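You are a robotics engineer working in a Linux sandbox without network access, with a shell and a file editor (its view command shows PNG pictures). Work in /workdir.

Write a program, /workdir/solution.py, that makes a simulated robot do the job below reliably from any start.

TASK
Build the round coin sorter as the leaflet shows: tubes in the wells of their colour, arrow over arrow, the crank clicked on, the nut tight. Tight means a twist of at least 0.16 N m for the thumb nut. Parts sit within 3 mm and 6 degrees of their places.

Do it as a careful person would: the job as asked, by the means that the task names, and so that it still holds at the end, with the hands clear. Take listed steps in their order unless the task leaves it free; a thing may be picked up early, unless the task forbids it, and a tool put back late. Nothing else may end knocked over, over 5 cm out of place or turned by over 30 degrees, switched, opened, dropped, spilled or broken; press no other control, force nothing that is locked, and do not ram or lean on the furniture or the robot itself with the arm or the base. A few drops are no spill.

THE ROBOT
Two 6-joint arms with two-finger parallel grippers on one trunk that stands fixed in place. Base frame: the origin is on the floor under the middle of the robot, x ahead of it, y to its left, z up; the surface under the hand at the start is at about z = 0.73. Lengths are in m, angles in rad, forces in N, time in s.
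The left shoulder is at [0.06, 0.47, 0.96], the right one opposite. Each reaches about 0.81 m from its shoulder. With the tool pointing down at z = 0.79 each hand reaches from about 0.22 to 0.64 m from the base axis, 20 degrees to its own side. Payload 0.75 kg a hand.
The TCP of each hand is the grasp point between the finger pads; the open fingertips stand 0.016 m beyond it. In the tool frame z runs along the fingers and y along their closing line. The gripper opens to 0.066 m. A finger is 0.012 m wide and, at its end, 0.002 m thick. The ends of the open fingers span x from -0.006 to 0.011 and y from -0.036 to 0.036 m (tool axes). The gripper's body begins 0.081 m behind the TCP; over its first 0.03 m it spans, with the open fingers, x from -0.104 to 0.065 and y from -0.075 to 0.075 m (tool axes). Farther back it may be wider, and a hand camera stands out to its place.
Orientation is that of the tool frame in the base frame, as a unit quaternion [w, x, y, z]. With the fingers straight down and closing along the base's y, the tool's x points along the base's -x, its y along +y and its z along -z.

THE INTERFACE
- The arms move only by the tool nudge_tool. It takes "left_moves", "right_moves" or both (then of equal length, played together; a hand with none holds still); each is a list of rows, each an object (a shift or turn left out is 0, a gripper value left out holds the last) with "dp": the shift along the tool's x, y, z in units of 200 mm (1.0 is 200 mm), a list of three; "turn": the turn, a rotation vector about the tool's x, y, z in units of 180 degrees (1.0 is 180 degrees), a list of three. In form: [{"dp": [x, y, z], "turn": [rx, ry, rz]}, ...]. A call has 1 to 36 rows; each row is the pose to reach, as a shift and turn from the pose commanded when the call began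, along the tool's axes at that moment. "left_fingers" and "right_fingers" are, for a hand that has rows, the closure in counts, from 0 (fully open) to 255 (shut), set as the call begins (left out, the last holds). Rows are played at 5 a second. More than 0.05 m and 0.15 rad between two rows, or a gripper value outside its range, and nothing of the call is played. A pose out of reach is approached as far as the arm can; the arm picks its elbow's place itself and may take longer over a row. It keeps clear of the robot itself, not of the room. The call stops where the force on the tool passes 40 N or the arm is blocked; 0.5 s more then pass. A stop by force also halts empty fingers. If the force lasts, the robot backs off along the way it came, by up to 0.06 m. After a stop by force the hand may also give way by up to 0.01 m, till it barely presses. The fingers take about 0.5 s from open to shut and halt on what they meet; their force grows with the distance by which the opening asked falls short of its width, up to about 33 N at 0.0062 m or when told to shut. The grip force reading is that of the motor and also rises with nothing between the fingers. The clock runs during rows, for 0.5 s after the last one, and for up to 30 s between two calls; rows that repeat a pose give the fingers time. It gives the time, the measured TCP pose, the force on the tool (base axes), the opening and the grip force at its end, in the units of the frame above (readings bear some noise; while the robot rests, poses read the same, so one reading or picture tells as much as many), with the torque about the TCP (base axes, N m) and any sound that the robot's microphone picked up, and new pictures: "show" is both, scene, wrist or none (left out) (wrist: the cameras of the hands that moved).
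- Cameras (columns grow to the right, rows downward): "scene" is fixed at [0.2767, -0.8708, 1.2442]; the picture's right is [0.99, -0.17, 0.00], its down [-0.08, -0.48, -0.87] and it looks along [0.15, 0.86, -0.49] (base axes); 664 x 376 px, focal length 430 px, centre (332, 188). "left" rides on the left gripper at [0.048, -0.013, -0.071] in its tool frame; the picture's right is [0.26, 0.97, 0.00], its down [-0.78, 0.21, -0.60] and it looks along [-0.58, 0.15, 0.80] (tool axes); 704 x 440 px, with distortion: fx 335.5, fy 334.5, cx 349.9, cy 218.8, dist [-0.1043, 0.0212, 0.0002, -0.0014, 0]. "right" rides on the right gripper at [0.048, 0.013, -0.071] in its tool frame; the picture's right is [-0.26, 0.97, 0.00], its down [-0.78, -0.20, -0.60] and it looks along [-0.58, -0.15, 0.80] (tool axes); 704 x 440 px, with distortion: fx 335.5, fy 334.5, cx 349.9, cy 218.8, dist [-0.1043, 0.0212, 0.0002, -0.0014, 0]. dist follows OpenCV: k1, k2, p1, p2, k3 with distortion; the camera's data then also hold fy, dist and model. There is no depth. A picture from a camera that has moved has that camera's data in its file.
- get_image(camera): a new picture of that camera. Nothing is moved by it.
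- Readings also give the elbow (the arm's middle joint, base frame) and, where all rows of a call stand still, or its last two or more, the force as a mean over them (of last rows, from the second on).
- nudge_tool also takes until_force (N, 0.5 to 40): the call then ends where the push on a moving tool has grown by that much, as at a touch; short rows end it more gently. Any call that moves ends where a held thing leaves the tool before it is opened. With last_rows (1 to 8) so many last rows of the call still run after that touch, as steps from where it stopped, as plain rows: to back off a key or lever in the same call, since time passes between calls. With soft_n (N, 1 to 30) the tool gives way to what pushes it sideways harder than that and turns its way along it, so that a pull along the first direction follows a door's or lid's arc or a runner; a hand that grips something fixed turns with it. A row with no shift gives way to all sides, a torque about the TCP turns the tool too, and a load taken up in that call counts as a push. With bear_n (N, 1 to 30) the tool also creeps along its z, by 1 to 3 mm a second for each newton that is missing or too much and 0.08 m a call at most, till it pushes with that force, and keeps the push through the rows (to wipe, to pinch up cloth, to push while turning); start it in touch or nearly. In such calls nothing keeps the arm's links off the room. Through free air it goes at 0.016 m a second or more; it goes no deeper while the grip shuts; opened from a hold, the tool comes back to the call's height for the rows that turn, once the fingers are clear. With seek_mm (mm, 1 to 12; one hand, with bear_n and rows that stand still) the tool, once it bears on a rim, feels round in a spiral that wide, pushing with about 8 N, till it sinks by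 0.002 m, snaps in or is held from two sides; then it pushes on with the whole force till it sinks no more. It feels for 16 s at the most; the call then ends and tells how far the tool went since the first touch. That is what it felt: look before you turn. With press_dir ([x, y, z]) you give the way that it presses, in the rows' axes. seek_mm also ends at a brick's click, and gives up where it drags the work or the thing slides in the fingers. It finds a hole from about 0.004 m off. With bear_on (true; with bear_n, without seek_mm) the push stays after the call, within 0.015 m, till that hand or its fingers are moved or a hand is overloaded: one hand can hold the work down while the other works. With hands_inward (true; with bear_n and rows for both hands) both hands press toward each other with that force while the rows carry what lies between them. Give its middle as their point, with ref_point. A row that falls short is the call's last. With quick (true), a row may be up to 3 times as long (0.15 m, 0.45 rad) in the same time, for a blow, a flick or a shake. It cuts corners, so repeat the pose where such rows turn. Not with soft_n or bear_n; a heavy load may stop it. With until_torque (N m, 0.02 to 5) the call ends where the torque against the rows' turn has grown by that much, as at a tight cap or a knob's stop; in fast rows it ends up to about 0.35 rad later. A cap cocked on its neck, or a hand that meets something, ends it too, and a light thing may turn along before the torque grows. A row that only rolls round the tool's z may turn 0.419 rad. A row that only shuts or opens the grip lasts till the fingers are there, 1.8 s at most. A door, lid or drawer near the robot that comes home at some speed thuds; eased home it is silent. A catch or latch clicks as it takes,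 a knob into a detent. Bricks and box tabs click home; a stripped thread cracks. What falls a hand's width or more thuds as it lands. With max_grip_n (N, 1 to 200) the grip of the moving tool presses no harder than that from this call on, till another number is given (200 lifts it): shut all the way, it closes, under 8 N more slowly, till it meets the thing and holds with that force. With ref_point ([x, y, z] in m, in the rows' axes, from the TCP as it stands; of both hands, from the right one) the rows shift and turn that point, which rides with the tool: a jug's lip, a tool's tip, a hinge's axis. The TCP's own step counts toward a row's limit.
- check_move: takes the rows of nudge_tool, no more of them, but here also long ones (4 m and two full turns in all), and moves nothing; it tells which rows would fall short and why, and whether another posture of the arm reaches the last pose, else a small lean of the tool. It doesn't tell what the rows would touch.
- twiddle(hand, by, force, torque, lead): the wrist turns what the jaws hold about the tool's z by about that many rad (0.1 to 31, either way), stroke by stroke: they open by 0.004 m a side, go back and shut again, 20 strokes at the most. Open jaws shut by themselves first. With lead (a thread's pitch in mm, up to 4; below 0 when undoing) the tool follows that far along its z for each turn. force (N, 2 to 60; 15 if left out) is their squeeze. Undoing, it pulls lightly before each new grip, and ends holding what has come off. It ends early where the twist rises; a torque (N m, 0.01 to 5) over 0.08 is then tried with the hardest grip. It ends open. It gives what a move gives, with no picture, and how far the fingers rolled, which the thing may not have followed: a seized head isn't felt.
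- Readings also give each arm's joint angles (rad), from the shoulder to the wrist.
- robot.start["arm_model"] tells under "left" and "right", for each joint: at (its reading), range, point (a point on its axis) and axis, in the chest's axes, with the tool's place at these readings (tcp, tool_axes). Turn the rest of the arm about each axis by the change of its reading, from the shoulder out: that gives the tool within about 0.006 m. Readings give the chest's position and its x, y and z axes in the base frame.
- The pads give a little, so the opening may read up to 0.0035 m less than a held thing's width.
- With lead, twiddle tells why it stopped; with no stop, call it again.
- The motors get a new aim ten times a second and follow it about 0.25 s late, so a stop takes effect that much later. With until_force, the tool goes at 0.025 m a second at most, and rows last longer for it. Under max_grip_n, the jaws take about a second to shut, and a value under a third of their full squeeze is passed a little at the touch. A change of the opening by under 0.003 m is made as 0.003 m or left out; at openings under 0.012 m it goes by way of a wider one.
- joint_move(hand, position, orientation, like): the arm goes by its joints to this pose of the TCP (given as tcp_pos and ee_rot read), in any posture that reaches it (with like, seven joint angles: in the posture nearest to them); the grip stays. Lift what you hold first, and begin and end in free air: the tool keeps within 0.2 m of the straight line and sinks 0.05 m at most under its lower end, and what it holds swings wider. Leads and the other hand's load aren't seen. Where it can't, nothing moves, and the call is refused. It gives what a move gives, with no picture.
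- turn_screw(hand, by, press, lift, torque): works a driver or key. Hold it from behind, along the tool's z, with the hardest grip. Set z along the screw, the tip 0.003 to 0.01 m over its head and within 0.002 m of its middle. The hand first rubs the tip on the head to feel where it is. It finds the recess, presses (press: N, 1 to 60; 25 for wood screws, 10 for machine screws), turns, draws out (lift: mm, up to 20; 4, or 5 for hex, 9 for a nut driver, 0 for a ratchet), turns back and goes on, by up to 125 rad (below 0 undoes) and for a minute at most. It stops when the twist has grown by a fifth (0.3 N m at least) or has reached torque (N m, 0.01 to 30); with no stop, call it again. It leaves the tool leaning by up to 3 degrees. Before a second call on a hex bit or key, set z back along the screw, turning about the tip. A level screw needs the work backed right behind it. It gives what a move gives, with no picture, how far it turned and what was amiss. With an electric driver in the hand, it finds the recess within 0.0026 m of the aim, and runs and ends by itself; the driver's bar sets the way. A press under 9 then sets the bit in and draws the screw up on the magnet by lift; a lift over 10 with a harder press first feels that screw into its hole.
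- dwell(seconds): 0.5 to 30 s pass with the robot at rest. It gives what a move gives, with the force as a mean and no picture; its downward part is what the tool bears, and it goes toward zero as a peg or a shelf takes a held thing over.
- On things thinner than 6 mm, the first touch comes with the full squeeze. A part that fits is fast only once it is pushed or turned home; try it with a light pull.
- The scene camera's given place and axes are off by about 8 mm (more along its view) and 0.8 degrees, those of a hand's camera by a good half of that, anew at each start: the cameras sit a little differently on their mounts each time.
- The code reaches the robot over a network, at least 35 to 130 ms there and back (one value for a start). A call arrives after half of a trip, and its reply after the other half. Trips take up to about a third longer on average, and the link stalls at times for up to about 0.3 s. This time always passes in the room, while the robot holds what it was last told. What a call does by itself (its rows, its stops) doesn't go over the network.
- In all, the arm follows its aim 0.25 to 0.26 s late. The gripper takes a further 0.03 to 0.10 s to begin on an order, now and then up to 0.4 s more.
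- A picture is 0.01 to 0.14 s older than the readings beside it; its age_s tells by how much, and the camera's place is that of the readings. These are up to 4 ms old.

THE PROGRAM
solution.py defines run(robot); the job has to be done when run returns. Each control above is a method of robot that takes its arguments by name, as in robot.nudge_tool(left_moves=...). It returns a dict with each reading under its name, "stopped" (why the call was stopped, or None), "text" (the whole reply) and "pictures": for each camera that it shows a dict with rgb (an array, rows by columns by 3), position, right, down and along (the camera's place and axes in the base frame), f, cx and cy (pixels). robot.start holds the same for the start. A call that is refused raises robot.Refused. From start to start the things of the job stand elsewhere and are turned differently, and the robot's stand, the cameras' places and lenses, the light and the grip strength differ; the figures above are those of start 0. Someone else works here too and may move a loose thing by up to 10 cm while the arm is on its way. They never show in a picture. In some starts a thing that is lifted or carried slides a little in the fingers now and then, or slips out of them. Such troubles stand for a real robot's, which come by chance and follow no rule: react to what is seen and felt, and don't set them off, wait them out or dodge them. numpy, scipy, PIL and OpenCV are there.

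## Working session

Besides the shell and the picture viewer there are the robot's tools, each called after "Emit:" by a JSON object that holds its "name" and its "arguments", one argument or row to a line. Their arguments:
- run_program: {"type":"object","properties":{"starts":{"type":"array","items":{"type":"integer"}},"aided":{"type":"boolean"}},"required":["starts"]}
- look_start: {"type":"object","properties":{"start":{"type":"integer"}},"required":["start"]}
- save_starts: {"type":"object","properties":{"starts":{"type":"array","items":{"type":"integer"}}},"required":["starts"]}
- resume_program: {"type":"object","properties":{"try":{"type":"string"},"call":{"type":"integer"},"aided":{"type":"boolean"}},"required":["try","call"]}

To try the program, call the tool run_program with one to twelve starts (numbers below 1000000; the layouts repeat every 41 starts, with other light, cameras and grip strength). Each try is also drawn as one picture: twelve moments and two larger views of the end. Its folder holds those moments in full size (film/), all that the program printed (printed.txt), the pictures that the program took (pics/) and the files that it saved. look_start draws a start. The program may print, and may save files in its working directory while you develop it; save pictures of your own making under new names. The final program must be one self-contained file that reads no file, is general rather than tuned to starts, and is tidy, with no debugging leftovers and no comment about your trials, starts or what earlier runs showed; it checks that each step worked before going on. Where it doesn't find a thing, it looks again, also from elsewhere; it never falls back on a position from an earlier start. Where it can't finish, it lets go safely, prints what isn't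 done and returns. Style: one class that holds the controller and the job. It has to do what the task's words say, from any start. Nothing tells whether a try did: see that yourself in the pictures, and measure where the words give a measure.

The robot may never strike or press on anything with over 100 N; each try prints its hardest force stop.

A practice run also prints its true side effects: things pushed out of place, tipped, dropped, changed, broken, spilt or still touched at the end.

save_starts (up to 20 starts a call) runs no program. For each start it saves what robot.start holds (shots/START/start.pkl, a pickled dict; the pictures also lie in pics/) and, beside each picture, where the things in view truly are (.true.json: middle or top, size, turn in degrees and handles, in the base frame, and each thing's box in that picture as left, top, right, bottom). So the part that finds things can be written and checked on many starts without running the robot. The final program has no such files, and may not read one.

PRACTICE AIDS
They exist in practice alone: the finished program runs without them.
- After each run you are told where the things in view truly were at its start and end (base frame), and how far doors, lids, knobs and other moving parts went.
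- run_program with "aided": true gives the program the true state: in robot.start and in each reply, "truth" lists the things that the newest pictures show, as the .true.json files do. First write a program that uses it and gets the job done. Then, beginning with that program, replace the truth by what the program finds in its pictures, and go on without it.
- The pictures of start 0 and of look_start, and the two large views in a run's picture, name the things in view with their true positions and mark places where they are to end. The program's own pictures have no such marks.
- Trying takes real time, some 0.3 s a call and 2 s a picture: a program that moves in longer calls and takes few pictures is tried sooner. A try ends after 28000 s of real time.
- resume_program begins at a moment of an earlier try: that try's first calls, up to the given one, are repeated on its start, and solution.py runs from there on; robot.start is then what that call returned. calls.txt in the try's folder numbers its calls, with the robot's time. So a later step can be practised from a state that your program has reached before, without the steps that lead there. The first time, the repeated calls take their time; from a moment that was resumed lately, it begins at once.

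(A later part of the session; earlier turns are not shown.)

View /workdir/runs/060_start72/film.png

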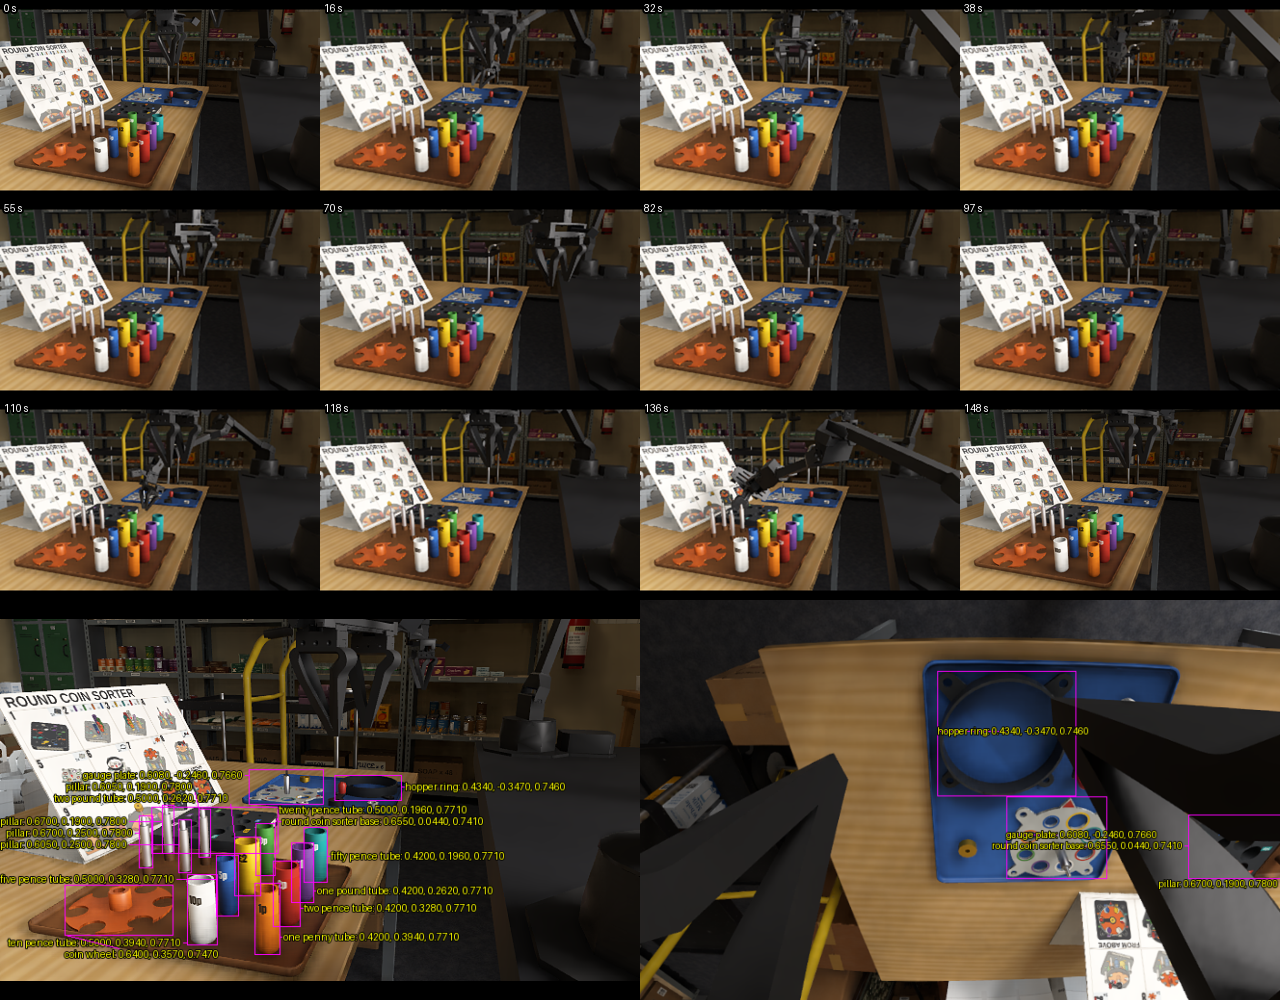

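```bash
cd /workdir && sed -n 283,610p src/d_job.py
```

```text
    def spot(self, view, name, centre, radius):
        """The pose of the named loose part if it stands within `radius` of the centre."""
        form = SHAPES[name]
        yaws = np.arange(-30, 31, 5) * DEG + (yaw_of(self.poses[name]) if name in self.poses else 0)
        for found in sightings(view, form, centre, radius, yaws, LOOSE,
                               count=6 if name in PILLARS else 3):
            if self.is_convincing(view, name, found):
                return standing(form, found.pose)
        return None

    def recognise(self, view, name, centre, radius):
        """The best fit of the named part near the centre, however it is turned or has fallen."""
        fits = []
        for form in [SHAPES[name], *FALLEN_SHAPES.get(name, ())]:
            yaws = np.arange(-0.5, 0.5, 7.5 * DEG / max(form.period, 1)) * form.period
            spread = LOOSE if form is SHAPES[name] else TUMBLED
            for found in sightings(view, form, centre, radius, yaws, spread, count=6):
                # A nut on its side shows few edges, and wood has nearly its colour.
                least = 0.95 - contrast(view, form, found) if name == 'thumb nut' else 0.62
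                if (self.is_convincing(view, name, found, least)
                        and clearance(found.pose[None, :3, 3], self.things(self.built)) > 0):
                    fits.append(Record(form=form, **vars(found)))
        return max(fits, key=merit, default=None)

    def confirm(self, name, form, pose):
        """Recognise the part anew, from nearly across its axis: that shows best how it lies."""
        middle = carry(pose, form.edges[:, :3].mean(0))
        arm = self.nearer_arm(middle)
        across = wrap(np.arctan2(pose[1, 2], pose[0, 2]) + 70 * DEG - heading(arm, middle), np.pi)
        view = self.look_at(arm, middle, 0.26, across / DEG if abs(pose[2, 2]) < 0.5 else 0)
        return self.recognise(view, name, np.r_[pose[:2, 3], TRAY_FLOOR], 27 * MM)

    def survey(self, arm, names):
        """Look over the arm's side of the table until the named parts are found."""
        for x, y in PART_AIMS:
            if all(name in self.poses for name in names):
                return
            aim = np.array([x, y * np.sign(arm.shoulder[1]), TRAY_FLOOR])
            view = self.look_at(arm, aim, 0.33)
            for name in names:
                if name not in self.poses:
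                    pose = self.spot(view, name, aim, 0.21)
                    if pose is not None:
                        self.poses[name] = pose

    def search(self, name, last):
        """Look for a missing part: first near where it was, then all over the table, twice."""
        aims = [(x, y * side) for x, y in PART_AIMS for side in (-1, 1)]
        for swing in (0, 60):
            for aim in [last, *sorted(aims, key=lambda aim: np.linalg.norm(aim - last))]:
                aim = np.r_[aim, TRAY_FLOOR]
                view = self.look_at(self.nearer_arm(aim), aim, 0.3, swing)
                found = self.recognise(view, name, aim, 0.13)
                if found and name in FALLEN_SHAPES:
                    found = self.confirm(name, found.form, found.pose)
                if found:
                    return found
        raise RuntimeError(f'the {name} was not found')

    # ------------------------------------------------------------ calibration

    def sight_base(self, view, centre, radius, yaws):
        """Find the bare base in a view whose camera pose is only roughly known, and keep it."""
        form, spread = SHAPES['base'], np.r_[[0.02] * 3, 0.08, 0.08, 0.2]
        for height in (0, 0.02, -0.02):
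            for found in sightings(view, form, centre + UP * height, radius, yaws, spread):
                if found.share < 0.4:
                    continue
                found = fit(view, [(form, found.pose)], spread)
                # The gauge plate has the same ring of holes.
                rival = fit(view, [(SHAPES['gauge plate'], raised(found.pose, -4 * MM))], spread)
                if found.share > max(0.7, rival.share) and found.seen > 250:
                    self.base_views.append(Record(arm=view.arm, joints=view.joints,
                                                  base=inverse(view.camera) @ found.pose))
                    return found.pose
        return None

    def fit_calibration(self, moves):
        """Find the errors of both arms and the base's places with which its views agree best.

        `moves` holds the numbers of the views that show the base in a new place.
        """
        def seen_base(view, calibration):
            return (true_forward(view.arm, view.joints, calibration)[0]
                    @ true_mount(view.arm, calibration) @ view.base)

        def misfits(x):
            rows = []
            for number, view in enumerate(self.base_views):
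                bx, by, yaw = x[38:].reshape(-1, 3)[sum(move <= number for move in moves) - 1]
                seen = seen_base(view, x[:19] if view.arm is self.arms[0] else x[19:38])
                rows.append(step_between(upright((bx, by, BASE_TOP), yaw), seen) / VIEW_SPREAD)
            return np.concatenate([*rows, x[:38] / np.tile(CALIBRATION_SPREAD, 2)])

        guess = [arm.calibration for arm in self.arms]
        for view in (self.base_views[move] for move in sorted(moves)):
            pose = seen_base(view, view.arm.calibration)
            guess.append([*pose[:2, 3], yaw_of(pose)])
        return least_squares(misfits, np.concatenate(guess), method='lm', x_scale=0.01, ftol=1e-4)

    def solve_calibration(self):
        """Calibrate the arms from the views of the base; tells whether these agree.

        Someone may have moved the base between two of them.
        """
        best, count = self.fit_calibration(self.base_moves), len(self.base_views)
        if np.abs(best.fun).max() > 6:
            fits = {move: self.fit_calibration(self.base_moves | {move})
                    for move in range(max(count - 4, 0), count)}
            move = min(fits, key=lambda move: fits[move].cost)
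            if fits[move].cost < best.cost / 3:
                self.base_moves.add(move)
                best = fits[move]
        self.arms[0].calibration, self.arms[1].calibration = best.x[:19], best.x[19:38]
        self.poses['base'] = upright((*best.x[-3:-1], BASE_TOP), best.x[-1])
        return np.abs(best.fun).max() < 20

    def find_base(self, arm):
        known = [self.poses['base'][:2, 3]] if 'base' in self.poses else []
        for yaws in (np.arange(-30, 31, 5), np.arange(-180, 180, 5)):
            for aim in [*known, *BASE_AIMS]:
                aim = np.r_[aim, BASE_TOP]
                view = self.look_at(arm, aim, 0.3, tilt=5)
                pose = self.sight_base(view, aim, 0.15, yaws * DEG)
                if pose is not None:
                    grey = np.median(sample(view.image, pixels(view, carry(
                        inverse(view.camera) @ pose, SHAPES['base'].painted))), axis=0)
                    gains = arm.gains * SHAPES['base'].colour / grey
                    arm.gains = gains / gains.mean()
                    return
        raise RuntimeError('the base was not found')

    def circle_base(self, arm, views):
        """Look at the base from several sides, each aimed by what the others have taught."""
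        self.find_base(arm)
        for swing, tilt, lean, distance in views:
            self.solve_calibration()
            base = self.poses['base']
            view = self.look_at(arm, base[:3, 3], distance, swing, tilt, lean)
            yaws = yaw_of(base) + np.arange(-8, 9, 2) * DEG
            if self.sight_base(view, base[:3, 3], 0.035, yaws) is None:
                self.base_moves.add(len(self.base_views))
                self.find_base(arm)
        arm.calibrated = True
        return self.solve_calibration()

    def calibrate(self, views):
        """Calibrate both arms on the base; begin anew if its views don't agree."""
        for _ in range(3):
            self.base_moves.add(len(self.base_views))
            if all(self.circle_base(arm, views) for arm in self.arms):
                return
            self.base_views, self.base_moves = [], set()
            for arm in self.arms:
                arm.calibration, arm.calibrated = np.zeros(19), False
        raise RuntimeError('the views of the base do not agree')

    # ------------------------------------------------------------ gripping

    def plan_grip(self, arm, name, goal):
        """The tool's pose in the part's axes that best suits both where it is and its goal."""
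        form = SHAPES[name]
        options = [(frame(point, pointing_down(yaw, tilt * DEG)) @ frame(-PAD), yaw, tilt)
                   for point, yaw in form.grips for tilt in range(0, 41, 4)]
        grips = np.array([option[0] for option in options])
        cost = np.array([float(option[2]) for option in options])
        for pose, play in ((self.poses[name], 12 * MM), (goal, 4 * MM)):
            tools = pose @ grips
            swing = [wrap(yaw_of(pose) + yaw - heading(arm, pose[:3, 3])) for _, yaw, _ in options]
            cost += 5 * np.square(swing) + 1000 * (np.abs(swing) > 130 * DEG)
            excess = np.array([stretch(arm, raised(tool, 20 * MM)) for tool in tools]) - REACH
            cost += 10 * np.maximum(excess / MM + 4, 0)
            points = (hand_points(form.width + play) @ tools[:, :3, :3].transpose(0, 2, 1)
                      + tools[:, None, :3, 3])
            near = [(f, at) for f, at in self.things(without=[name])
                    if np.linalg.norm(at[:2, 3] - pose[:2, 3]) < 0.2]
            gap = clearance(points, near) / MM
            cost += 2 * np.maximum(4 - gap, 0) + 12 * np.maximum(1 - gap, 0)
        return grips[cost.argmin()]

    def grasp(self, arm, form, pose, grip):
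        """Come down on a part with the tool at `grip` in its axes, and shut the fingers on it."""
        tool = pose @ grip
        above = max(pose[2, 3] + form.solids[0].high - carry(tool, PAD)[2], 0) + 16 * MM
        self.glide(arm, [raised(tool, above)], 0.08, opening=min(form.width + 12 * MM, WIDE_OPEN))
        self.settle(arm, raised(tool, above), PAD, 1.5 * MM)
        if self.lower(arm, tool, PAD, 15 * MM) > 4 * MM:
            return False
        self.settle(arm, tool, PAD, 1 * MM)
        self.set_fingers(arm, 0)
        return abs(arm.opening - form.width) < 5 * MM

    def release(self, arm, name):
        """Open the fingers a little and draw them up off the part."""
        arm.held = None
        self.set_fingers(arm, SHAPES[name].width + SHAPES[name].slack)
        self.glide(arm, [raised(self.tool(arm), 35 * MM)], 0.05)

    # ------------------------------------------------------------ lost parts

    def has_room(self, arm, tool, opening):
        """Tell whether the hand can be at this pose, however tilted, without touching anything."""
        local = np.vstack([hand_points(opening), REAR_POINTS])
        points, behind = carry(tool, local), 6 * MM - local[:, 2]
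        if ((points[:, 2] - TRAY_FLOOR < np.minimum(0.15 * behind, 13 * MM)).any()
                or tool[0, 2] < -0.25 or stretch(arm, tool) > REACH
                or clearance(points, self.things()) < 3 * MM
                or clearance(points[behind > 50 * MM], self.things(self.built)) < 40 * MM):
            return False
        joints = solve_joints(arm, true_forward, tool, arm.joints)
        return abs(joints[3]) < 1.7 and 0.35 < joints[4] < 2 and abs(wrap(joints[5])) < ROLL_LIMIT

    def plan_turn(self, arm, form, pose):
        """A grip on a fallen part, and the most upright pose in which it can set the part down."""
        start = upright((*pose[:2, 3], TRAY_FLOOR)) @ on_floor(form.edges, pose[:3, :3])
        opening, options = form.width + 12 * MM, []
        for spin in np.arange(0, 2 * np.pi - 0.1, form.period):
            spun = upright((0, 0, 0), spin)
            grips = [spun @ frame(point, pointing_down(yaw, tilt * DEG)) @ frame(-PAD - UP * 2 * MM)
                     for point, yaw in form.grips for tilt in range(-180, 180, 4)]
            grips = [grip for grip in grips if self.has_room(arm, start @ grip, opening)]
            for roll in range(-180, 180, 4):
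                end = on_floor(form.edges, turn([0, roll * DEG, 0])) @ inverse(spun)
                for grip in grips:
                    tilts = np.arccos([-(at @ grip)[2, 2] for at in (start, end)])
                    if tilts[1] < 65 * DEG:
                        options.append((abs(roll) + tilts.max(), grip, end))
        outward = self.clearing + [0, 0.06 * np.sign(self.clearing[1])]
        for _, grip, end in sorted(options, key=lambda option: option[0]):
            for spot in (outward, self.clearing, pose[:2, 3]):
                # The part is rolled about the table's x or nearly, so that the hand tilts sideways.
                for yaw in (-90, 90, -120, 60, -60, 120):
                    goal = upright((*spot, TRAY_FLOOR), yaw * DEG) @ end
                    if (self.has_room(arm, goal @ grip, opening)
                            and clearance(carry(goal, form.edges[:, :3]), self.things()) > 15 * MM):
                        return grip, goal
        raise RuntimeError('a fallen part lies where the hand has no room')

    def turn_over(self, form, pose):
        """Roll a fallen part toward upright by tilting the hand; returns where it then lies."""
        arm = self.nearer_arm(pose[:3, 3])
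        grip, goal = self.plan_turn(arm, form, pose)
        self.travel(arm, pose @ grip @ frame(UP * -45 * MM), WIDE_OPEN)
        # The arm's errors change with its posture, so the tilted hand takes its own look.
        floor, spread = pose @ inverse(form.rest), np.r_[[5 * MM] * 3, TUMBLED[3:]]
        yaws = yaw_of(floor) + np.arange(-12, 13, 4) * DEG
        fits = sightings(self.look(arm), form, floor[:3, 3], 24 * MM, yaws, spread)
        if fits and fits[0].share > 0.45:
            pose = fits[0].pose
        if self.grasp(arm, form, pose, grip):
            pose, grip = goal, inverse(pose) @ self.tool(arm)
            self.glide(arm, [raised(self.tool(arm), 20 * MM)], 0.03, free=False)
            self.travel(arm, raised(goal @ grip, 25 * MM))
            self.lower(arm, raised(goal @ grip, -5 * MM), PAD, 6 * MM, steer=False)
            self.relax(arm)
        self.set_fingers(arm, form.width + form.slack)
        self.glide(arm, [self.tool(arm) @ frame(UP * -45 * MM)], 0.04)
        return pose

    def recover(self, name):
        """Find a missing part, and stand it up if it has fallen over."""
        pose = self.poses.pop(name, self.poses['base'])
        for _ in range(7):
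            found = self.search(name, pose[:2, 3])
            if found.form is SHAPES[name]:
                self.poses[name] = standing(found.form, found.pose)
                return
            pose = self.turn_over(found.form, found.pose)
        raise RuntimeError(f'the {name} has fallen over and could not be stood up')

    # ------------------------------------------------------------ the sorter's stand

    def seat_of(self, name):
        anchor = 'gauge plate' if 'gauge plate' in self.built else 'base'
        return self.poses[anchor] @ inverse(SHAPES[anchor].seat) @ SHAPES[name].seat

    def shift_sorter(self, shift):
        for name in self.built:
            self.poses[name] = shift @ self.poses[name]

    def check_sorter(self, view, pivot, others=()):
        """Update the sorter's pose, most exactly at the pivot; tells whether it is there."""
        spread = np.r_[2 * MM, 2 * MM, 0.7 * MM, 0.002, 0.002, 0.02]
        covered = TUBES if len(self.built) > len(TUBES) + len(PILLARS) else ()
        for reaches in (NEAR, (14, *FAR)):
            found = fit(view, self.things(self.built, covered), spread,
                        [*others, *self.things(covered)], reaches, pivot)
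            if found.share > 0.45:
                break
        if found.seen > 60 and found.share > 0.45:
            self.shift_sorter(upright(pivot + found.step[:3], found.step[5]) @ frame(-pivot))
        return found.share > 0.38

    def find_sorter(self, newest=()):
        """Look for the sorter with a free arm; returns how far it is from where it was."""
        base = self.poses['base']
        riders = placed(self.things([*self.built[1:], *newest]), inverse(base))
        yaws = yaw_of(base) + np.arange(-40, 41, 5) * DEG
        for aim in [base[:2, 3], *BASE_AIMS]:
            aim = np.r_[aim, BASE_TOP]
            arm = self.nearer_arm(aim)
            view = self.look_at(arm, aim, 0.33)
            for found in sightings(view, SHAPES['base'], aim, 0.13, yaws, LOOSE, riders):
                if found.share > 0.42 and found.seen > 150 and abs(found.step[2]) < 7 * MM:
                    self.shift_sorter(standing(SHAPES['base'], found.pose) @ inverse(base))
                    return np.linalg.norm(found.pose[:2, 3] - base[:2, 3])
        raise RuntimeError('the sorter was not found')

    def working_spot(self):
        """Where on the free table between the parts both arms reach the base, one of them plumb."""
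        base, shoulder = self.poses['base'][:3, 3], self.arms[1].shoulder
        discs = np.array([[*carry(pose, [*solid.centre, 0])[:2], solid.radius]
                          for form, pose in self.things(without=['base']) for solid in form.solids])
        x = min(base[0], (discs[:, 0] - discs[:, 2]).min() + 0.095)
        on_left = discs[:, 1] > base[1]
        most = max(base[1], (discs[:, 1] - discs[:, 2])[on_left].min(initial=1) - 0.13)
        least = min(base[1], (discs[:, 1] + discs[:, 2])[~on_left].max(initial=-1) + 0.125)
        plumb = shoulder[1] - np.sqrt(PLUMB_REACH ** 2 - (x - shoulder[0]) ** 2)
        y = max(plumb, 0.015) if most > min(plumb, -least) else -plumb
        return upright((x, np.clip(y, least, most), BASE_TOP))

    def pull_sorter(self, tolerance):
        """Slide the sorter to the working spot: by the web between two wells, or by a tube."""
        handle = [name for name in self.built if name == 'base' or name in TUBES][-1]
        for _ in range(0 if 'gauge plate' in self.built else 5):
            base, pose = self.poses['base'], self.poses[handle]
            if np.linalg.norm(self.stand[:2, 3] - base[:2, 3]) < tolerance:
```

```bash
cd /workdir && cat src/c_arm.py; cat mk.py; cat src/dev.py
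```

```text
# ---------------------------------------------------------------- arms

JOINTS = [0, 1, 3, 4, 5, 6]   # the readings that belong to real joints
HAND_LENGTH = 0.2             # from the wrist's centre to the TCP
ROLL_LIMIT = 2.8              # of the wrist's last joint, either way
REACH = 0.586                 # from the shoulder to the wrist's centre, the elbow still bent
# The hand's bracket and the wrist, behind the gripper's body, in tool axes.
REAR_POINTS = np.array([(x, y, z) for x in (-130, -65, 0, 65) for y in (-75, 0, 75)
                        for z in (-115, -160, -205)]) * MM

STIFFNESS = np.array([75, 300, 200, 40, 40, 20])   # of the joints, in N m per rad
SINKING = np.array([0, 1, 0, 0, 0, 0])              # the joints' directions as the hand goes down

# An arm's calibration: joint offsets, the camera's shift and turn on its mount, the sag of four
# joints per metre of lever, and the shift of the whole arm. These are their plausible sizes.
CALIBRATION_SPREAD = np.r_[0.02, 0.02, 0.02, [0.06] * 3, [0.004] * 3, [0.006] * 3, [0.015] * 4,
                           0.004, 0.004, 0.006]
VIEW_SPREAD = np.r_[[0.2 * MM] * 3, [0.06 * DEG] * 3]   # how exactly one view tells the base's pose


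def make_arm(side, start):
    model, chest = start['arm_model'][side], np.array(start['chest position'])
    axes = np.array(model['axis'])[JOINTS]
    tool = frame(chest + model['tcp'],
                 Rotation.from_matrix(np.transpose(model['tool_axes'])).as_matrix())
    points = chest + np.array(model['point'])[JOINTS]
    # The last joint is counted about the tool's z, the way a screw goes in, on either arm.
    sense = np.r_[np.ones(5), np.sign(axes[5] @ tool[:3, 2])]
    zero = np.array(model['at'])[JOINTS] * sense
    return Record(side=side, axes=axes * (sense / np.linalg.norm(axes, axis=1))[:, None],
                  points=points, sense=sense, zero=zero, tool=tool, shoulder=points[1],
                  mount=inverse(tool) @ camera_pose(start['pictures'][side]),
                  joints=zero, command=None, direction=np.zeros(6), friction=np.zeros((2, 6)),
                  calibration=np.zeros(19), calibrated=False, gains=np.ones(3),
                  held=None, grip=None)


def forward(arm, joints):
    """The tool's pose as the robot reckons it, and its Jacobian."""
    pose, axes, points = np.eye(4), [], []
    for axis, point, angle in zip(arm.axes, arm.points, joints - arm.zero):
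        axes.append(pose[:3, :3] @ axis)
        points.append(carry(pose, point))
        rotation = turn(axis * angle)
        pose = pose @ frame(point - rotation @ point, rotation)
    pose = pose @ arm.tool
    return pose, np.vstack([np.cross(axes, pose[:3, 3] - points).T, np.transpose(axes)])


def true_forward(arm, joints, calibration=None):
    """Where the tool really is at these joint readings, and its Jacobian."""
    c = arm.calibration if calibration is None else calibration
    sag = forward(arm, joints)[1][2] * np.r_[0, c[12:16], 0]
    pose, jacobian = forward(arm, joints + c[:6] + sag)
    return frame(c[16:]) @ pose, jacobian


def true_mount(arm, calibration=None):
    return moved(arm.mount, (arm.calibration if calibration is None else calibration)[6:12])


def solve_joints(arm, model, pose, joints):
    """Joint angles near the given ones at which `model` puts the tool at the pose."""
    for _ in range(25):
        now, jacobian = model(arm, joints)
        step = np.linalg.solve(jacobian.T @ jacobian + 1e-7 * np.eye(6),
                               jacobian.T @ step_between(now, pose))
        joints = joints + step / max(1, np.abs(step).max() / 0.4)
        if np.abs(step).max() < 1e-5:
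            break
    return joints


def stretch(arm, pose):
    return np.linalg.norm(carry(pose, [0, 0, -HAND_LENGTH]) - arm.shoulder)


def within_reach(arm, pose, pivot=None, limit=REACH):
    """The pose, tilted about the pivot (else the TCP) until the arm can reach it."""
    pivot = pose[:3, 3] if pivot is None else pivot
    axis = np.cross(pivot - arm.shoulder, UP)
    axis /= np.linalg.norm(axis)
    for _ in range(40):
        excess = stretch(arm, pose) - limit
        if excess < 1e-4:
            break
        pose = frame(pivot, turn(axis * min(excess / 0.3, 0.05))) @ frame(-pivot) @ pose
    return pose


def heading(arm, point):
    return np.arctan2(point[1] - arm.shoulder[1], point[0] - arm.shoulder[0])


def lead(arm, joints, direction):
    """By how much each joint's command must lead it to overcome weight and friction."""
    weight = forward(arm, joints)[1][2] * [0, 0.048, 0.02, 0, 0.01, 0]
    friction = np.array([2.7, 7, 2.5, 1.5, 2.5, 2.5]) * 1e-3
    friction += np.abs(weight) * [0, 0.55, 0.2, 0, 0, 0]
    return weight + direction * friction + np.where(direction > 0, *arm.friction)


def point_jacobian(arm, point):
    """How each joint shifts the tool's `point` and turns the tool."""
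    tool, jacobian = true_forward(arm, arm.joints)
    jacobian[:3] += np.cross(jacobian[3:].T, tool[:3, :3] @ point).T
    return jacobian


def wrist_step(arm, point, wanted):
    """The step of the wrist's joints that shifts the tool's `point` by x, y and turns it by a yaw.

    They have far less play than the others, and the slight tilt that comes with it does no harm.
    """
    return np.r_[np.zeros(3), np.linalg.solve(point_jacobian(arm, point)[[0, 1, 5], 3:], wanted)]


def hand_points(opening):
    """Points on the surface of the fingers, the gripper's body and the camera, in tool axes."""
    points = []
    for depth in (0, 4, 8, 12, 16, 22, 28, 36):
        far, near, thick = -1.5 - 0.36 * depth, 8.4 + 0.2 * depth, 2.5 + 0.44 * depth
        points += [(x, side * (opening / MM / 2 + y), 16 - depth) for side in (-1, 1)
                   for x, y in ((far, 0), (near, 0), (near, thick), (3, thick), (far, 2.5))]
    points += [(x, y, -81) for x in range(-104, 66, 24) for y in range(-75, 76, 25)]
    points += [(x, y, z) for x, z in ((66, -57), (48, -70)) for y in range(-36, 37, 8)]
    return np.array(points) * MM


def clearance(points, things):
    """The least distance of each set of points from things given as (shape, pose)."""
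    least = np.full(points.shape[:-2], 0.1)
    for form, pose in things:
        local = carry(inverse(pose), points)
        for solid in form.solids:
            radial = np.linalg.norm(local[..., :2] - solid.centre, axis=-1) - solid.radius
            for *centre, radius in solid.holes:
                inside = radius - np.linalg.norm(local[..., :2] - centre, axis=-1)
                radial = np.maximum(radial, inside)
            least = np.minimum(least, np.maximum(radial, local[..., 2] - solid.high).min(-1))
    return least
"""mk.py 'script body' [verbose] [checkpoint file, call]...  -> solution.py (dev build)"""
import sys,textwrap
src=''.join(open('/workdir/src/%s.py'%f).read() for f in('a_geom','b_vision','c_arm','d_job','dev'))
st=[(open(f,'rb').read(),int(n),f) for f,n in zip(sys.argv[3::2],sys.argv[4::2])]
src+='VERBOSE=%s\nSTATES=%r\ndef script(b):\n%s\n'%(sys.argv[2] if len(sys.argv)>2 else 0,st,textwrap.indent(sys.argv[1],'    '))
compile(src,'s','exec');open('/workdir/solution.py','w').write(src)


# ================= dev harness =================
import pickle, time, traceback, functools
np.set_printoptions(suppress=True, linewidth=220, precision=1)
LOG = []; LENIENT = False
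import builtins
_out = open('log.txt', 'w')
def print(*a, **k): builtins.print(*a, file=_out, flush=True)
T0 = time.time()
class Tap:
    def __init__(s, r): s.r = r; s.n = 0; s.start = r.start; s.Refused = r.Refused; s.t = r.start['t']
    def __getattr__(s, k):
        f = getattr(s.r, k)
        def g(**kw):
            o = f(**kw); s.n += 1; s.t = o.get('t', s.t)
            if o.get('stopped'): print('   !! stopped', s.n, o['stopped'])
            for l in o['text'].split('\n'):
                if l.startswith('heard') or 'short' in l or 'reach' in l or 'clear' in l: print('   ~~', s.n, l)
            return o
        return g
def lean_of(pose): return np.arccos(np.clip(pose[2, 2], -1, 1))
def nm(form): return next((k for k, v in SHAPES.items() if v is form), None) or 'fallen %.0f' % (np.sign(form.rest[0, 2]) * lean_of(form.rest) / DEG)
def mm(v): return np.round(np.asarray(v) * 1000, 1)
def ps(T): return 'None' if T is None else '%s y%.1f l%.1f' % (mm(T[:3, 3]), yaw_of(T) / DEG, lean_of(T) / DEG)
def fs(f): return 'n%d s%.2f d%s r%s' % (f.seen, f.share, mm(f.step[:3]), f.step[3:] / DEG)
LASTFIT = [None]; _fit = fit
def fit(*a, **k): LASTFIT[0] = _fit(*a, **k); return LASTFIT[0]
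class Dev(CoinSorterBuilder):
    def say(s, *a): print('[%d %.0f]' % (s.robot.n, s.robot.t), *a)
    def state(s): return {k: v for k, v in vars(s).items() if k != 'robot'}
    def check(s, tag):
        pickle.dump(s.state(), open('ck_%s.pkl' % tag.replace(' ', '_'), 'wb')); s.say('== checkpoint', tag)
    def look(s, arm):
        v = super().look(arm); import sys
        LOG.append(dict(n=s.robot.n, by=sys._getframe(1).f_code.co_name + '/' + sys._getframe(2).f_code.co_name, side=arm.side, joints=v.joints, cal=arm.calibration.copy(), opening=arm.opening, gains=arm.gains.copy(),
                        poses=dict(s.poses), built=list(s.built), held=arm.held, grip=arm.grip, tool=v.tool, camera=v.camera))
        return v
    def follow(s, arm, path, free=True, opening=None):
        q0 = arm.joints; r = super().follow(arm, path, free, opening)
        if VERBOSE > 1:
            e = step_between(true_forward(arm, np.array(path[-1]))[0], s.tool(arm))
            s.say('      mv', arm.side[0], len(path), 'dq', np.round((path[-1] - q0) * 1000).astype(int), 'miss', mm(arm.joints - path[-1]), 'xyz', mm(e[:3]), 'F', s.reading[arm.side + '_contact_force'])
        return r
    def play(s, arm, commands, opening=None):
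        r = super().play(arm, commands, opening); import sys
        f = sys._getframe(1); by = f.f_code.co_name
        if VERBOSE > 1 and by in ('settle', 'lower', 'feel_about'):
            g, p = f.f_locals.get('goal', np.eye(4)), f.f_locals.get('point', np.zeros(3))
            s.say('      mv', by, len(commands), mm(carry(s.tool(arm), p) - carry(g, p)), step_between(g, s.tool(arm))[3:] / DEG, 'off', mm(arm.command - arm.joints), s.reading[arm.side + '_contact_force'])
        return r
    def settle(s, arm, goal, point, tol):
        n = s.robot.n; super().settle(arm, goal, point, tol)
        if VERBOSE: s.say('   settle', s.robot.n - n, mm(carry(s.tool(arm), point) - carry(goal, point)), step_between(goal, s.tool(arm))[3:] / DEG)
    def lower(s, arm, goal, point, *a, **k):
        r = super().lower(arm, goal, point, *a, **k)
        if VERBOSE: s.say('   lower', a, mm(carry(s.tool(arm), point) - carry(goal, point)), step_between(goal, s.tool(arm))[3:] / DEG, 'off', mm(arm.command - arm.joints), s.reading[arm.side + '_contact_force'], s.reading[arm.side + '_opening'])
        return r
    def spot(s, view, name, centre, radius, **k):
        old = s.poses.get(name); r = super().spot(view, name, centre, radius, **k)
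        if r is not None or radius < .1: s.say('  spot', name, ps(r), '' if old is None or r is None else mm(r[:3, 3] - old[:3, 3]))
        return r
    def sight_base(s, view, *a):
        r = super().sight_base(view, *a)
        if VERBOSE or r is None: s.say('  base', view.arm.side, ps(r))
        return r
    def circle_base(s, arm, views):
        r = super().circle_base(arm, views); c = arm.calibration
        s.say('cal', arm.side, 'misfit %.1f' % np.abs(s.fit_calibration(s.base_moves).fun).max(), s.base_moves, c[:6] / DEG, mm(c[6:9]), c[9:12] / DEG, mm(c[12:16]), mm(c[16:]), 'gains', np.round(arm.gains * 100), ps(s.poses['base'])); return r
    def working_spot(s):
        r = super().working_spot(); s.say('spot for base', ps(r)); return r
    def plan_grip(s, arm, name, goal):
        g = super().plan_grip(arm, name, goal)
        if VERBOSE: s.say('  plan', name, arm.side, 'yaw %.0f tilt %.0f' % (np.arctan2(-g[0, 1], g[1, 1]) / DEG, 180 - lean_of(g) / DEG), 'stretch %.3f %.3f' % (stretch(arm, s.poses[name] @ g), stretch(arm, goal @ g)))
        return g
    def grasp(s, arm, form, *a):
        r = super().grasp(arm, form, *a); s.say('  grasp', nm(form), r, mm(arm.opening), mm(form.width)); return r
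    def plan_turn(s, arm, form, pose):
        t = time.time(); r = super().plan_turn(arm, form, pose)
        s.say('  PLAN TURN', nm(form), ps(pose), '->', r and (ps(r[1]), 'tilts %.0f %.0f' % (180 - lean_of(pose @ r[0]) / DEG, 180 - lean_of(r[1] @ r[0]) / DEG)), '%.1f s' % (time.time() - t)); return r
    def recognise(s, view, name, *a):
        t = time.time(); r = super().recognise(view, name, *a)
        s.say('  recognise', name, r and (nm(r.form), fs(r), ps(r.pose), Rotation.from_matrix(r.pose[:3, :3]).as_euler('ZXY', degrees=True)), '%.1f s' % (time.time() - t)); return r
    def check_sorter(s, *a, **k):
        r = super().check_sorter(*a, **k); s.say('  sorter', fs(LASTFIT[0]), '' if r else 'NOT THERE'); return r
    def find_sorter(s, *a):
        r = super().find_sorter(*a); s.say('  FIND sorter', mm(r), ps(s.poses['base']), fs(LASTFIT[0])); return r
    def check_grip(s, view):
        f = super().check_grip(view); s.say('  grip', fs(f)); return f
    def inspect(s, arm, name, *a):
        r = super().inspect(arm, name, *a); e = step_between(s.seat_of(name), s.poses[name]) if name in s.poses else np.zeros(6)
        s.say('INSPECT', name, r, mm(e[:3]), e[3:] / DEG, 'real %.0f' % (time.time() - T0)); return r
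    def roll(s, arm, angle, pace, **k):
        r = super().roll(arm, angle, pace, **k)
        s.say('   roll %.2f q6 %.3f' % (angle, arm.joints[5]), r, mm(s.tool(arm)[:3, 3] - s.seat_of('thumb nut')[:3, 3]), 'T', s.reading[arm.side + '_wrist_torque'][2], s.reading[arm.side + '_contact_force'], mm(arm.opening)); return r
    def click_on(s, arm):
        n = s.robot.n; r = super().click_on(arm); s.say('  CLICK', r, s.robot.n - n); return r
    def grip_nut(s, arm):
        r = super().grip_nut(arm); s.say('   grip_nut', arm.side, r, mm(arm.opening)); return r
    def screw_on(s):
        s.check('screw'); r = super().screw_on(); s.say('  SCREW', r); return r
    def build(s):
        try: super().build()
        except Exception as e: traceback.print_exc(file=_out); builtins.print('FAILED', repr(e)[:200]); raise
    def mount(s, name):
        s.check(name); super().mount(name)
def clearing(b, x, y):
    b.clearing = np.array([x, y])
    for a in b.arms: b.relax(a)
_sight = sightings
def sightings(view, form, centre, radius, *a, **k):
    r = _sight(view, form, centre, radius, *a, **k)
    if abs(radius - .024) < 1e-9: print('[- -]   OWN LOOK', r and (fs(r[0]), mm((r[0].pose @ inverse(form.rest))[:3, 3] - centre)))
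    return r
def run(robot):
    t0 = time.time()
    if STATES:
        def conv(st):
            for a in st['arms']:
                if not hasattr(a, 'sense'):
                    a.sense = np.r_[np.ones(5), np.sign(a.axes[5] @ a.tool[:3, 2])]; a.axes = a.axes * a.sense[:, None]
                    for k in 'zero', 'joints', 'command', 'direction': setattr(a, k, getattr(a, k) * a.sense)
                    a.calibration = a.calibration * np.r_[a.sense, np.ones(13)]
                    if a.sense[5] < 0: a.friction = a.friction.copy(); a.friction[:, 5] = -a.friction[::-1, 5]
                    for v in st['base_views']:
                        if v.arm is a: v.joints = v.joints * a.sense
            return st
        st, n0, tag = min(((conv(pickle.loads(p)), n, g) for p, n, g in STATES), key=lambda e: sum(np.abs(a.joints - np.array(robot.start[a.side + '_joint angles'])[JOINTS] * a.sense).sum() for a in e[0]['arms']))
        b = Dev.__new__(Dev); vars(b).update(st); b.tag = tag; b.robot = Tap(robot); b.robot.n = n0; b.sounds = []; b.note(robot.start); print('resumed', tag)
    else:
        pickle.dump(robot.start, open('start.pkl', 'wb')); b = Dev(Tap(robot))
    try: script(b)
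    except Exception as e: traceback.print_exc(file=_out); builtins.print('FAILED', repr(e)[:200])
    pickle.dump(LOG, open('log.pkl', 'wb')); b.check('end'); builtins.print('real %.0f s' % (time.time() - t0), 'built', len(b.built))
```

```bash
cd /workdir && python3 mk.py "b.prepare()" 2
```

```text
(no output)
```

Emit:
{"name": "run_program", "arguments": {
  "starts": [72],
  "aided": false
}}

```text
start 72: the program ran to its end; ended at 205 s after 87 calls; force stops 0; side effects: none; picture: runs/061_start72/film.png
truly, at the start (base frame, m): round coin sorter base middle [0.574, -0.01, 0.741], turned -90.0 degrees; five pence tube middle [0.5, 0.328, 0.771], turned -90.0 degrees; one penny tube middle [0.42, 0.394, 0.771], turned -90.0 degrees; twenty pence tube middle [0.5, 0.196, 0.771], turned -90.0 degrees; one pound tube middle [0.42, 0.262, 0.771], turned -90.0 degrees; ten pence tube middle [0.5, 0.394, 0.771], turned -90.0 degrees; two pence tube middle [0.42, 0.328, 0.771], turned -90.0 degrees; fifty pence tube middle [0.42, 0.196, 0.771], turned -90.0 degrees; two pound tube middle [0.5, 0.262, 0.771], turned -90.0 degrees; pillar middle [0.605, 0.25, 0.78], turned -90.0 degrees; pillar middle [0.67, 0.25, 0.78], turned -90.0 degrees; pillar middle [0.605, 0.19, 0.78], turned -90.0 degrees; pillar middle [0.67, 0.19, 0.78], turned -90.0 degrees; gauge plate middle [0.608, -0.246, 0.766], turned -90.0 degrees; hopper ring middle [0.434, -0.347, 0.746], turned -90.0 degrees; coin wheel middle [0.64, 0.357, 0.747], turned -90.0 degrees
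truly, at the end (base frame, m): round coin sorter base middle [0.454, 0.047, 0.741], turned -93.0 degrees; five pence tube middle [0.5, 0.328, 0.771], turned -90.0 degrees; one penny tube middle [0.42, 0.394, 0.771], turned -90.0 degrees; twenty pence tube middle [0.5, 0.196, 0.771], turned -90.0 degrees; one pound tube middle [0.42, 0.262, 0.771], turned -90.0 degrees; ten pence tube middle [0.5, 0.394, 0.771], turned -90.0 degrees; two pence tube middle [0.42, 0.328, 0.771], turned -90.0 degrees; fifty pence tube middle [0.42, 0.196, 0.771], turned -90.0 degrees; two pound tube middle [0.5, 0.262, 0.771], turned -90.0 degrees; pillar middle [0.605, 0.25, 0.78], turned -90.0 degrees; pillar middle [0.67, 0.25, 0.78], turned -90.0 degrees; pillar middle [0.605, 0.19, 0.78], turned -90.0 degrees; pillar middle [0.67, 0.19, 0.78], turned -90.0 degrees; gauge plate middle [0.608, -0.246, 0.766], turned -90.0 degrees; hopper ring middle [0.434, -0.347, 0.746], turned -90.0 degrees; coin wheel middle [0.64, 0.357, 0.747], turned -90.0 degrees
real 204 s built 1
```

```bash
cd /workdir && cp final_060.py solution.py; tail -60 runs/061_start72/log.txt | cut -c1-250; grep -n "'base'" -A14 src/a_geom.py | head -60
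```

```text
[35 75]   spot hopper ring [ 436.5 -343.8  735.2] y-0.3 l0.0 
[35 75]   spot crank [ 483.7 -181.3  733.9] y0.1 l0.0 
[35 75]   spot collar [ 401.9 -201.3  735.8] y0.0 l0.0 
[36 82]       mv r 5 dq [-169  398 -530   -4  132  -28] miss [-0.6 -2.4  6.5 -2.2  3.  -0.2] xyz [-1.7 -1.7 -0.8] F [-13.4, -6.4, -4.1]
[37 82]   spot gauge plate [ 619.  -241.7  736.4] y-0.3 l0.0 
[38 88]       mv r 6 dq [-215 -570  702    2 -138   51] miss [-1.6 -3.1 -0.7 -3.  -1.7 -3.1] xyz [ 0.8 -0.8  1. ] F [11.7, 4.6, 0.7]
[40 91]       mv r 5 dq [ -83  441 -512    3   76  -39] miss [ 2.9 -6.9  9.3 -3.3 -3.7  0.6] xyz [-2.   0.2  0.1] F [-14.3, -1.8, -3.5]
[41 91]   spot thumb nut [ 618.9 -381.8  735. ] y-0.9 l0.0 
[41 91] spot for base [458.1  51.2 752. ] y0.0 l0.0
[42 96]       mv r 12 dq [ 573  771 -963   -4  -57  -50] miss [-1.7  1.3 -3.7 -1.   5.9 -3.7] xyz [ 0.5 -1.2  0.2] F [-19.1, -19.1, -1.6]
[43 96]   sorter n578 s0.94 d[-0.3  0.1 -0.3] r[-0.  0.  0.] 
[43 96]   plan base right yaw 45 tilt 20 stretch 0.577 0.539
[44 98]       mv r 4 dq [ -38   78   97   36 -277 -105] miss [-1.3  0.4 -1.3 -3.2  6.1  4.3] xyz [ 0.2 -1.6 -0.2] F [-1.0, -1.2, 3.3]
[45 99]       mv r 2 dq [  1  34   9   4 -48  -6] miss [-2.4 -2.7 14.  -1.5 -8.6  2.7] xyz [-0.2 -2.5 -2.6] F [-10.5, -9.8, 3.5]
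[46 100]       mv settle 2 [-1.3 -1.  -3.9] [0.2 0.3 0.3] off [ -0.9  -5.8 -14.7   1.3  -1.2   0.9] [-16.9, -14.7, 2.9]
[47 101]       mv settle 2 [ 0.5  0.5 -3.5] [ 0.8 -0.2  0.1] off [ -0.3  -4.9 -18.2  -1.4   8.1   3.6] [5.3, 5.6, 1.4]
[47 101]    settle 2 [ 0.5  0.5 -3.5] [ 0.8 -0.2  0.1]
[48 103]       mv lower 5 [1.2 0.8 3.5] [ 0.9 -0.4 -0. ] off [ -0.5  -0.4 -16.5   0.5   8.4   2.1] [-0.4, 1.0, 3.6]
[49 104]       mv lower 2 [-0.1 -0.  -1.6] [ 0.7  0.2 -0. ] off [  0.1  -4.  -12.5  -2.4   4.2   3.2] [-10.2, -7.5, 3.8]
[49 104]    lower (0.015,) [-0.1 -0.  -1.6] [ 0.7  0.2 -0. ] off [  0.1  -4.  -12.5  -2.4   4.2   3.2] [-10.2, -7.5, 3.8] 0.026
[49 104]    settle 0 [-0.1 -0.  -1.6] [ 0.7  0.2 -0. ]
[50 105]   grasp base True 16.8 14.0
[51 107]       mv r 5 dq [ 55 -59 119 -27 -60  67] miss [-31.    5.6  -8.7  -9.8  -3.3   5.1] xyz [ 16.1 -13.9  -0.3] F [28.6, 14.8, -9.3]
[52 110]       mv r 10 dq [126 -51  99 -40 -39 119] miss [-38.4  -1.1   4.9 -17.7  -1.9  21.1] xyz [ 19.  -18.3  -0.8] F [14.3, 1.1, -4.4]
[53 113]       mv r 8 dq [107 -20  37 -20 -13  71] miss [-38.1   5.4  -5.2 -18.1  -1.1  14.9] xyz [ 20.9 -15.5  -1.3] F [25.2, 12.8, -8.4]
[54 116]       mv r 8 dq [ 99 -37  68 -18 -22  70] miss [-38.1   4.6  -1.7 -18.3  -2.9  16. ] xyz [ 21.  -14.5  -1.8] F [19.2, 8.7, -8.9]
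[55 117]       mv r 4 dq [ 37  -8   8  18   0 -16] miss [-35.6   3.9   0.9 -15.2  -6.9  17. ] xyz [ 19.4 -13.3  -2. ] F [22.2, 13.3, -9.5]
[58 122]       mv r 4 dq [  0 -64  -2   8  65 -11] miss [ 0.5  3.5 -5.3  3.4  0.2 -6.5] xyz [-0.1  1.3 -0.4] F [-1.3, -1.2, -6.7]
[59 127]       mv r 18 dq [ -702 -1111   899   106   561  -269] miss [-3.4 -0.8  3.2  2.7 -5.4 -8.7] xyz [ 0.3 -0.4 -0.7] F [8.8, 3.4, -0.6]
[60 130]       mv l 10 dq [ 607  784 -969    1  192  -61] miss [-0.2  4.9 -1.6  0.4 -0.4 -1.1] xyz [ 0.4 -0.4 -1.9] F [-13.4, 17.2, -6.4]
[61 130]   FIND sorter 6.3 [457.2  49.5 752. ] y-3.3 l0.0 n599 s0.18 d[-0.1 -0.4  2.6] r[ 0.  -0.1 -0.2]
[62 136]       mv l 10 dq [-607 -768  955    0 -191   59] miss [-0.2 -2.6 -0.7  0.5  3.7  2. ] xyz [-0.6  0.1  0.9] F [12.2, -3.9, 1.9]
[63 140]       mv r 13 dq [  716  1006 -1264    -7   171    56] miss [-2.2 -1.7  6.8 -0.7  1.4 -2.6] xyz [ 0.3 -2.  -1.2] F [-13.7, -20.8, -5.0]
[64 140]   base right [456.7  50.3 751.6] y-3.3 l0.1
[65 145]       mv r 6 dq [-211  250  -84  379 -187 -586] miss [-3.1  0.2  3.   2.1 -2.8 -1.2] xyz [ 1.1 -1.  -0.9] F [-15.6, -14.0, 2.0]
[66 145]   base right [457.2  49.8 752.1] y-3.3 l0.1
[67 150]       mv r 13 dq [ 142    3   -2 -371 -101 -707] miss [-0.2 -3.7  4.2 -0.9 -5.2 -1.2] xyz [0.5 0.2 1.1] F [-6.4, -8.8, 3.2]
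[68 150]   base right [457.2  49.4 751.5] y-3.2 l0.0
[69 156]       mv r 16 dq [  42 -272  715  -25 -795 1283] miss [ 0.8  1.1 -8.5  4.4 12.1 -7.4] xyz [-0.3  1.   1.1] F [2.2, 2.5, 5.0]
[70 156]   base right [457.7  49.5 751.4] y-3.3 l0.0
[71 162]       mv r 16 dq [  18  276 -710    7  720 1234] miss [  2.3  -2.4  12.3   1.2 -10.4   4.5] xyz [-1.7  0.5 -2.3] F [-15.7, -20.9, 1.4]
[72 162]   base right [457.   50.1 751.3] y-3.3 l0.2
[73 167]       mv r 13 dq [ 165   17  -14 -384  142 -665] miss [-0.5  0.9 -6.7  1.7 -6.8  3.4] xyz [1.  2.5 1.7] F [-6.3, -13.1, 1.5]
[74 167]   base right [456.7  49.4 750.8] y-3.2 l0.1
[74 167] cal right misfit 4.4 {0, 10} [ 0.4 -0.2 -0.7  0.4 -0.9  0.9] [-7.1  1.8  4.2] [-0.6 -0.  -0. ] [ -1.2 -23.4  -1.6   1.6] [-0.8 -0.9 -1.6] gains [101. 100. 100.] [457.1  49.8 752. ] y-3.3 l0.0
[75 174]       mv r 16 dq [ -865 -1267  1342   391    65  -602] miss [ 4.7 -5.1  0.1 -4.4  2.8  8.7] xyz [-0.9  0.2  1.4] F [10.3, 3.9, 0.3]
[76 177]       mv l 10 dq [ 613  687 -695   -4  -78  -55] miss [ 1.2 -0.6  3.4 -1.4 -4.3 -2.6] xyz [-0.2 -0.2 -0.7] F [-10.2, 12.8, -3.7]
[77 177]   base left [457.1  49.2 752.4] y-3.4 l0.1
[78 182]       mv l 6 dq [ 160  427 -355 -345   58 -530] miss [ -2.9  -8.7  21.1   6.2 -10.6   3.5] xyz [-1.3  2.6 -1.7] F [-3.6, 5.1, 2.6]
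[79 182]   base left [455.9  50.3 750.8] y-3.3 l0.4
[80 187]       mv l 12 dq [-176  144 -302  348  117 -671] miss [-0.6  7.3 -8.6 -2.3  6.1  2.7] xyz [ 0.6  0.6 -1.6] F [3.9, -5.2, 4.7]
[81 187]   base left [456.9  49.7 752.5] y-3.2 l0.0
[82 193]       mv l 17 dq [  -18  -443  1025   -26 -1076  1214] miss [-2.3  2.5 -0.4  7.4 -0.7  3.7] xyz [ 0.4  0.5 -1.1] F [1.8, -2.9, 5.8]
[83 193]   base left [456.6  49.1 751.9] y-3.4 l0.0
[84 200]       mv l 17 dq [ -44  333 -823   19  978 1287] miss [  0.6   8.1 -10.7   0.1  10.2   1.5] xyz [-0.4 -0.1 -1.4] F [3.5, -3.4, 5.0]
[85 200]   base left [457.2  49.7 752.2] y-3.3 l0.1
[86 205]       mv l 12 dq [-153  -99  182  356  -61 -684] miss [-0.7  5.8  8.5 -1.7 -5.  -1.3] xyz [-1.2  1.8 -5.7] F [0.1, -0.4, 1.7]
[87 205]   base left [456.8  49.9 751.9] y-3.3 l0.1
[87 205] cal left misfit 4.4 {0, 10} [-0.7  0.3 -0.4  0.9  1.5 -0.3] [-3.3  5.2  7.4] [ 0.4 -0.6 -0. ] [ 3.5 -9.9 13.5 -4.9] [ 0.8  1.1 -0.9] gains [ 97. 100. 103.] [456.8  49.8 752. ] y-3.3 l0.0
[87 205] == checkpoint end
277:SHAPES = {'base': draw_base(),
278-          **{name: draw_tube(*data) for name, data in TUBES.items()},
279-          **{name: draw_pillar(angle) for name, angle in PILLARS.items()},
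280-          'gauge plate': draw_plate(), 'hopper ring': draw_ring(), 'coin wheel': draw_wheel(),
281-          'crank': draw_crank(), 'collar': draw_collar(), 'thumb nut': draw_nut()}
282-HELD_SHAPES = {**SHAPES, **{name: draw_pillar(angle, True) for name, angle in PILLARS.items()}}
283-FALLEN_SHAPES = {
284-    'crank': [draw_fallen_crank(180, -19), draw_fallen_crank(90, 7), draw_fallen_crank(-90, 7)],
285-    'thumb nut': [draw_fallen_nut(180), draw_fallen_nut(90)]}
286-PARTS = list(SHAPES)[1:]
287-THREAD = 6 * MM               # how far the nut runs down from its seat on the thread's start
```

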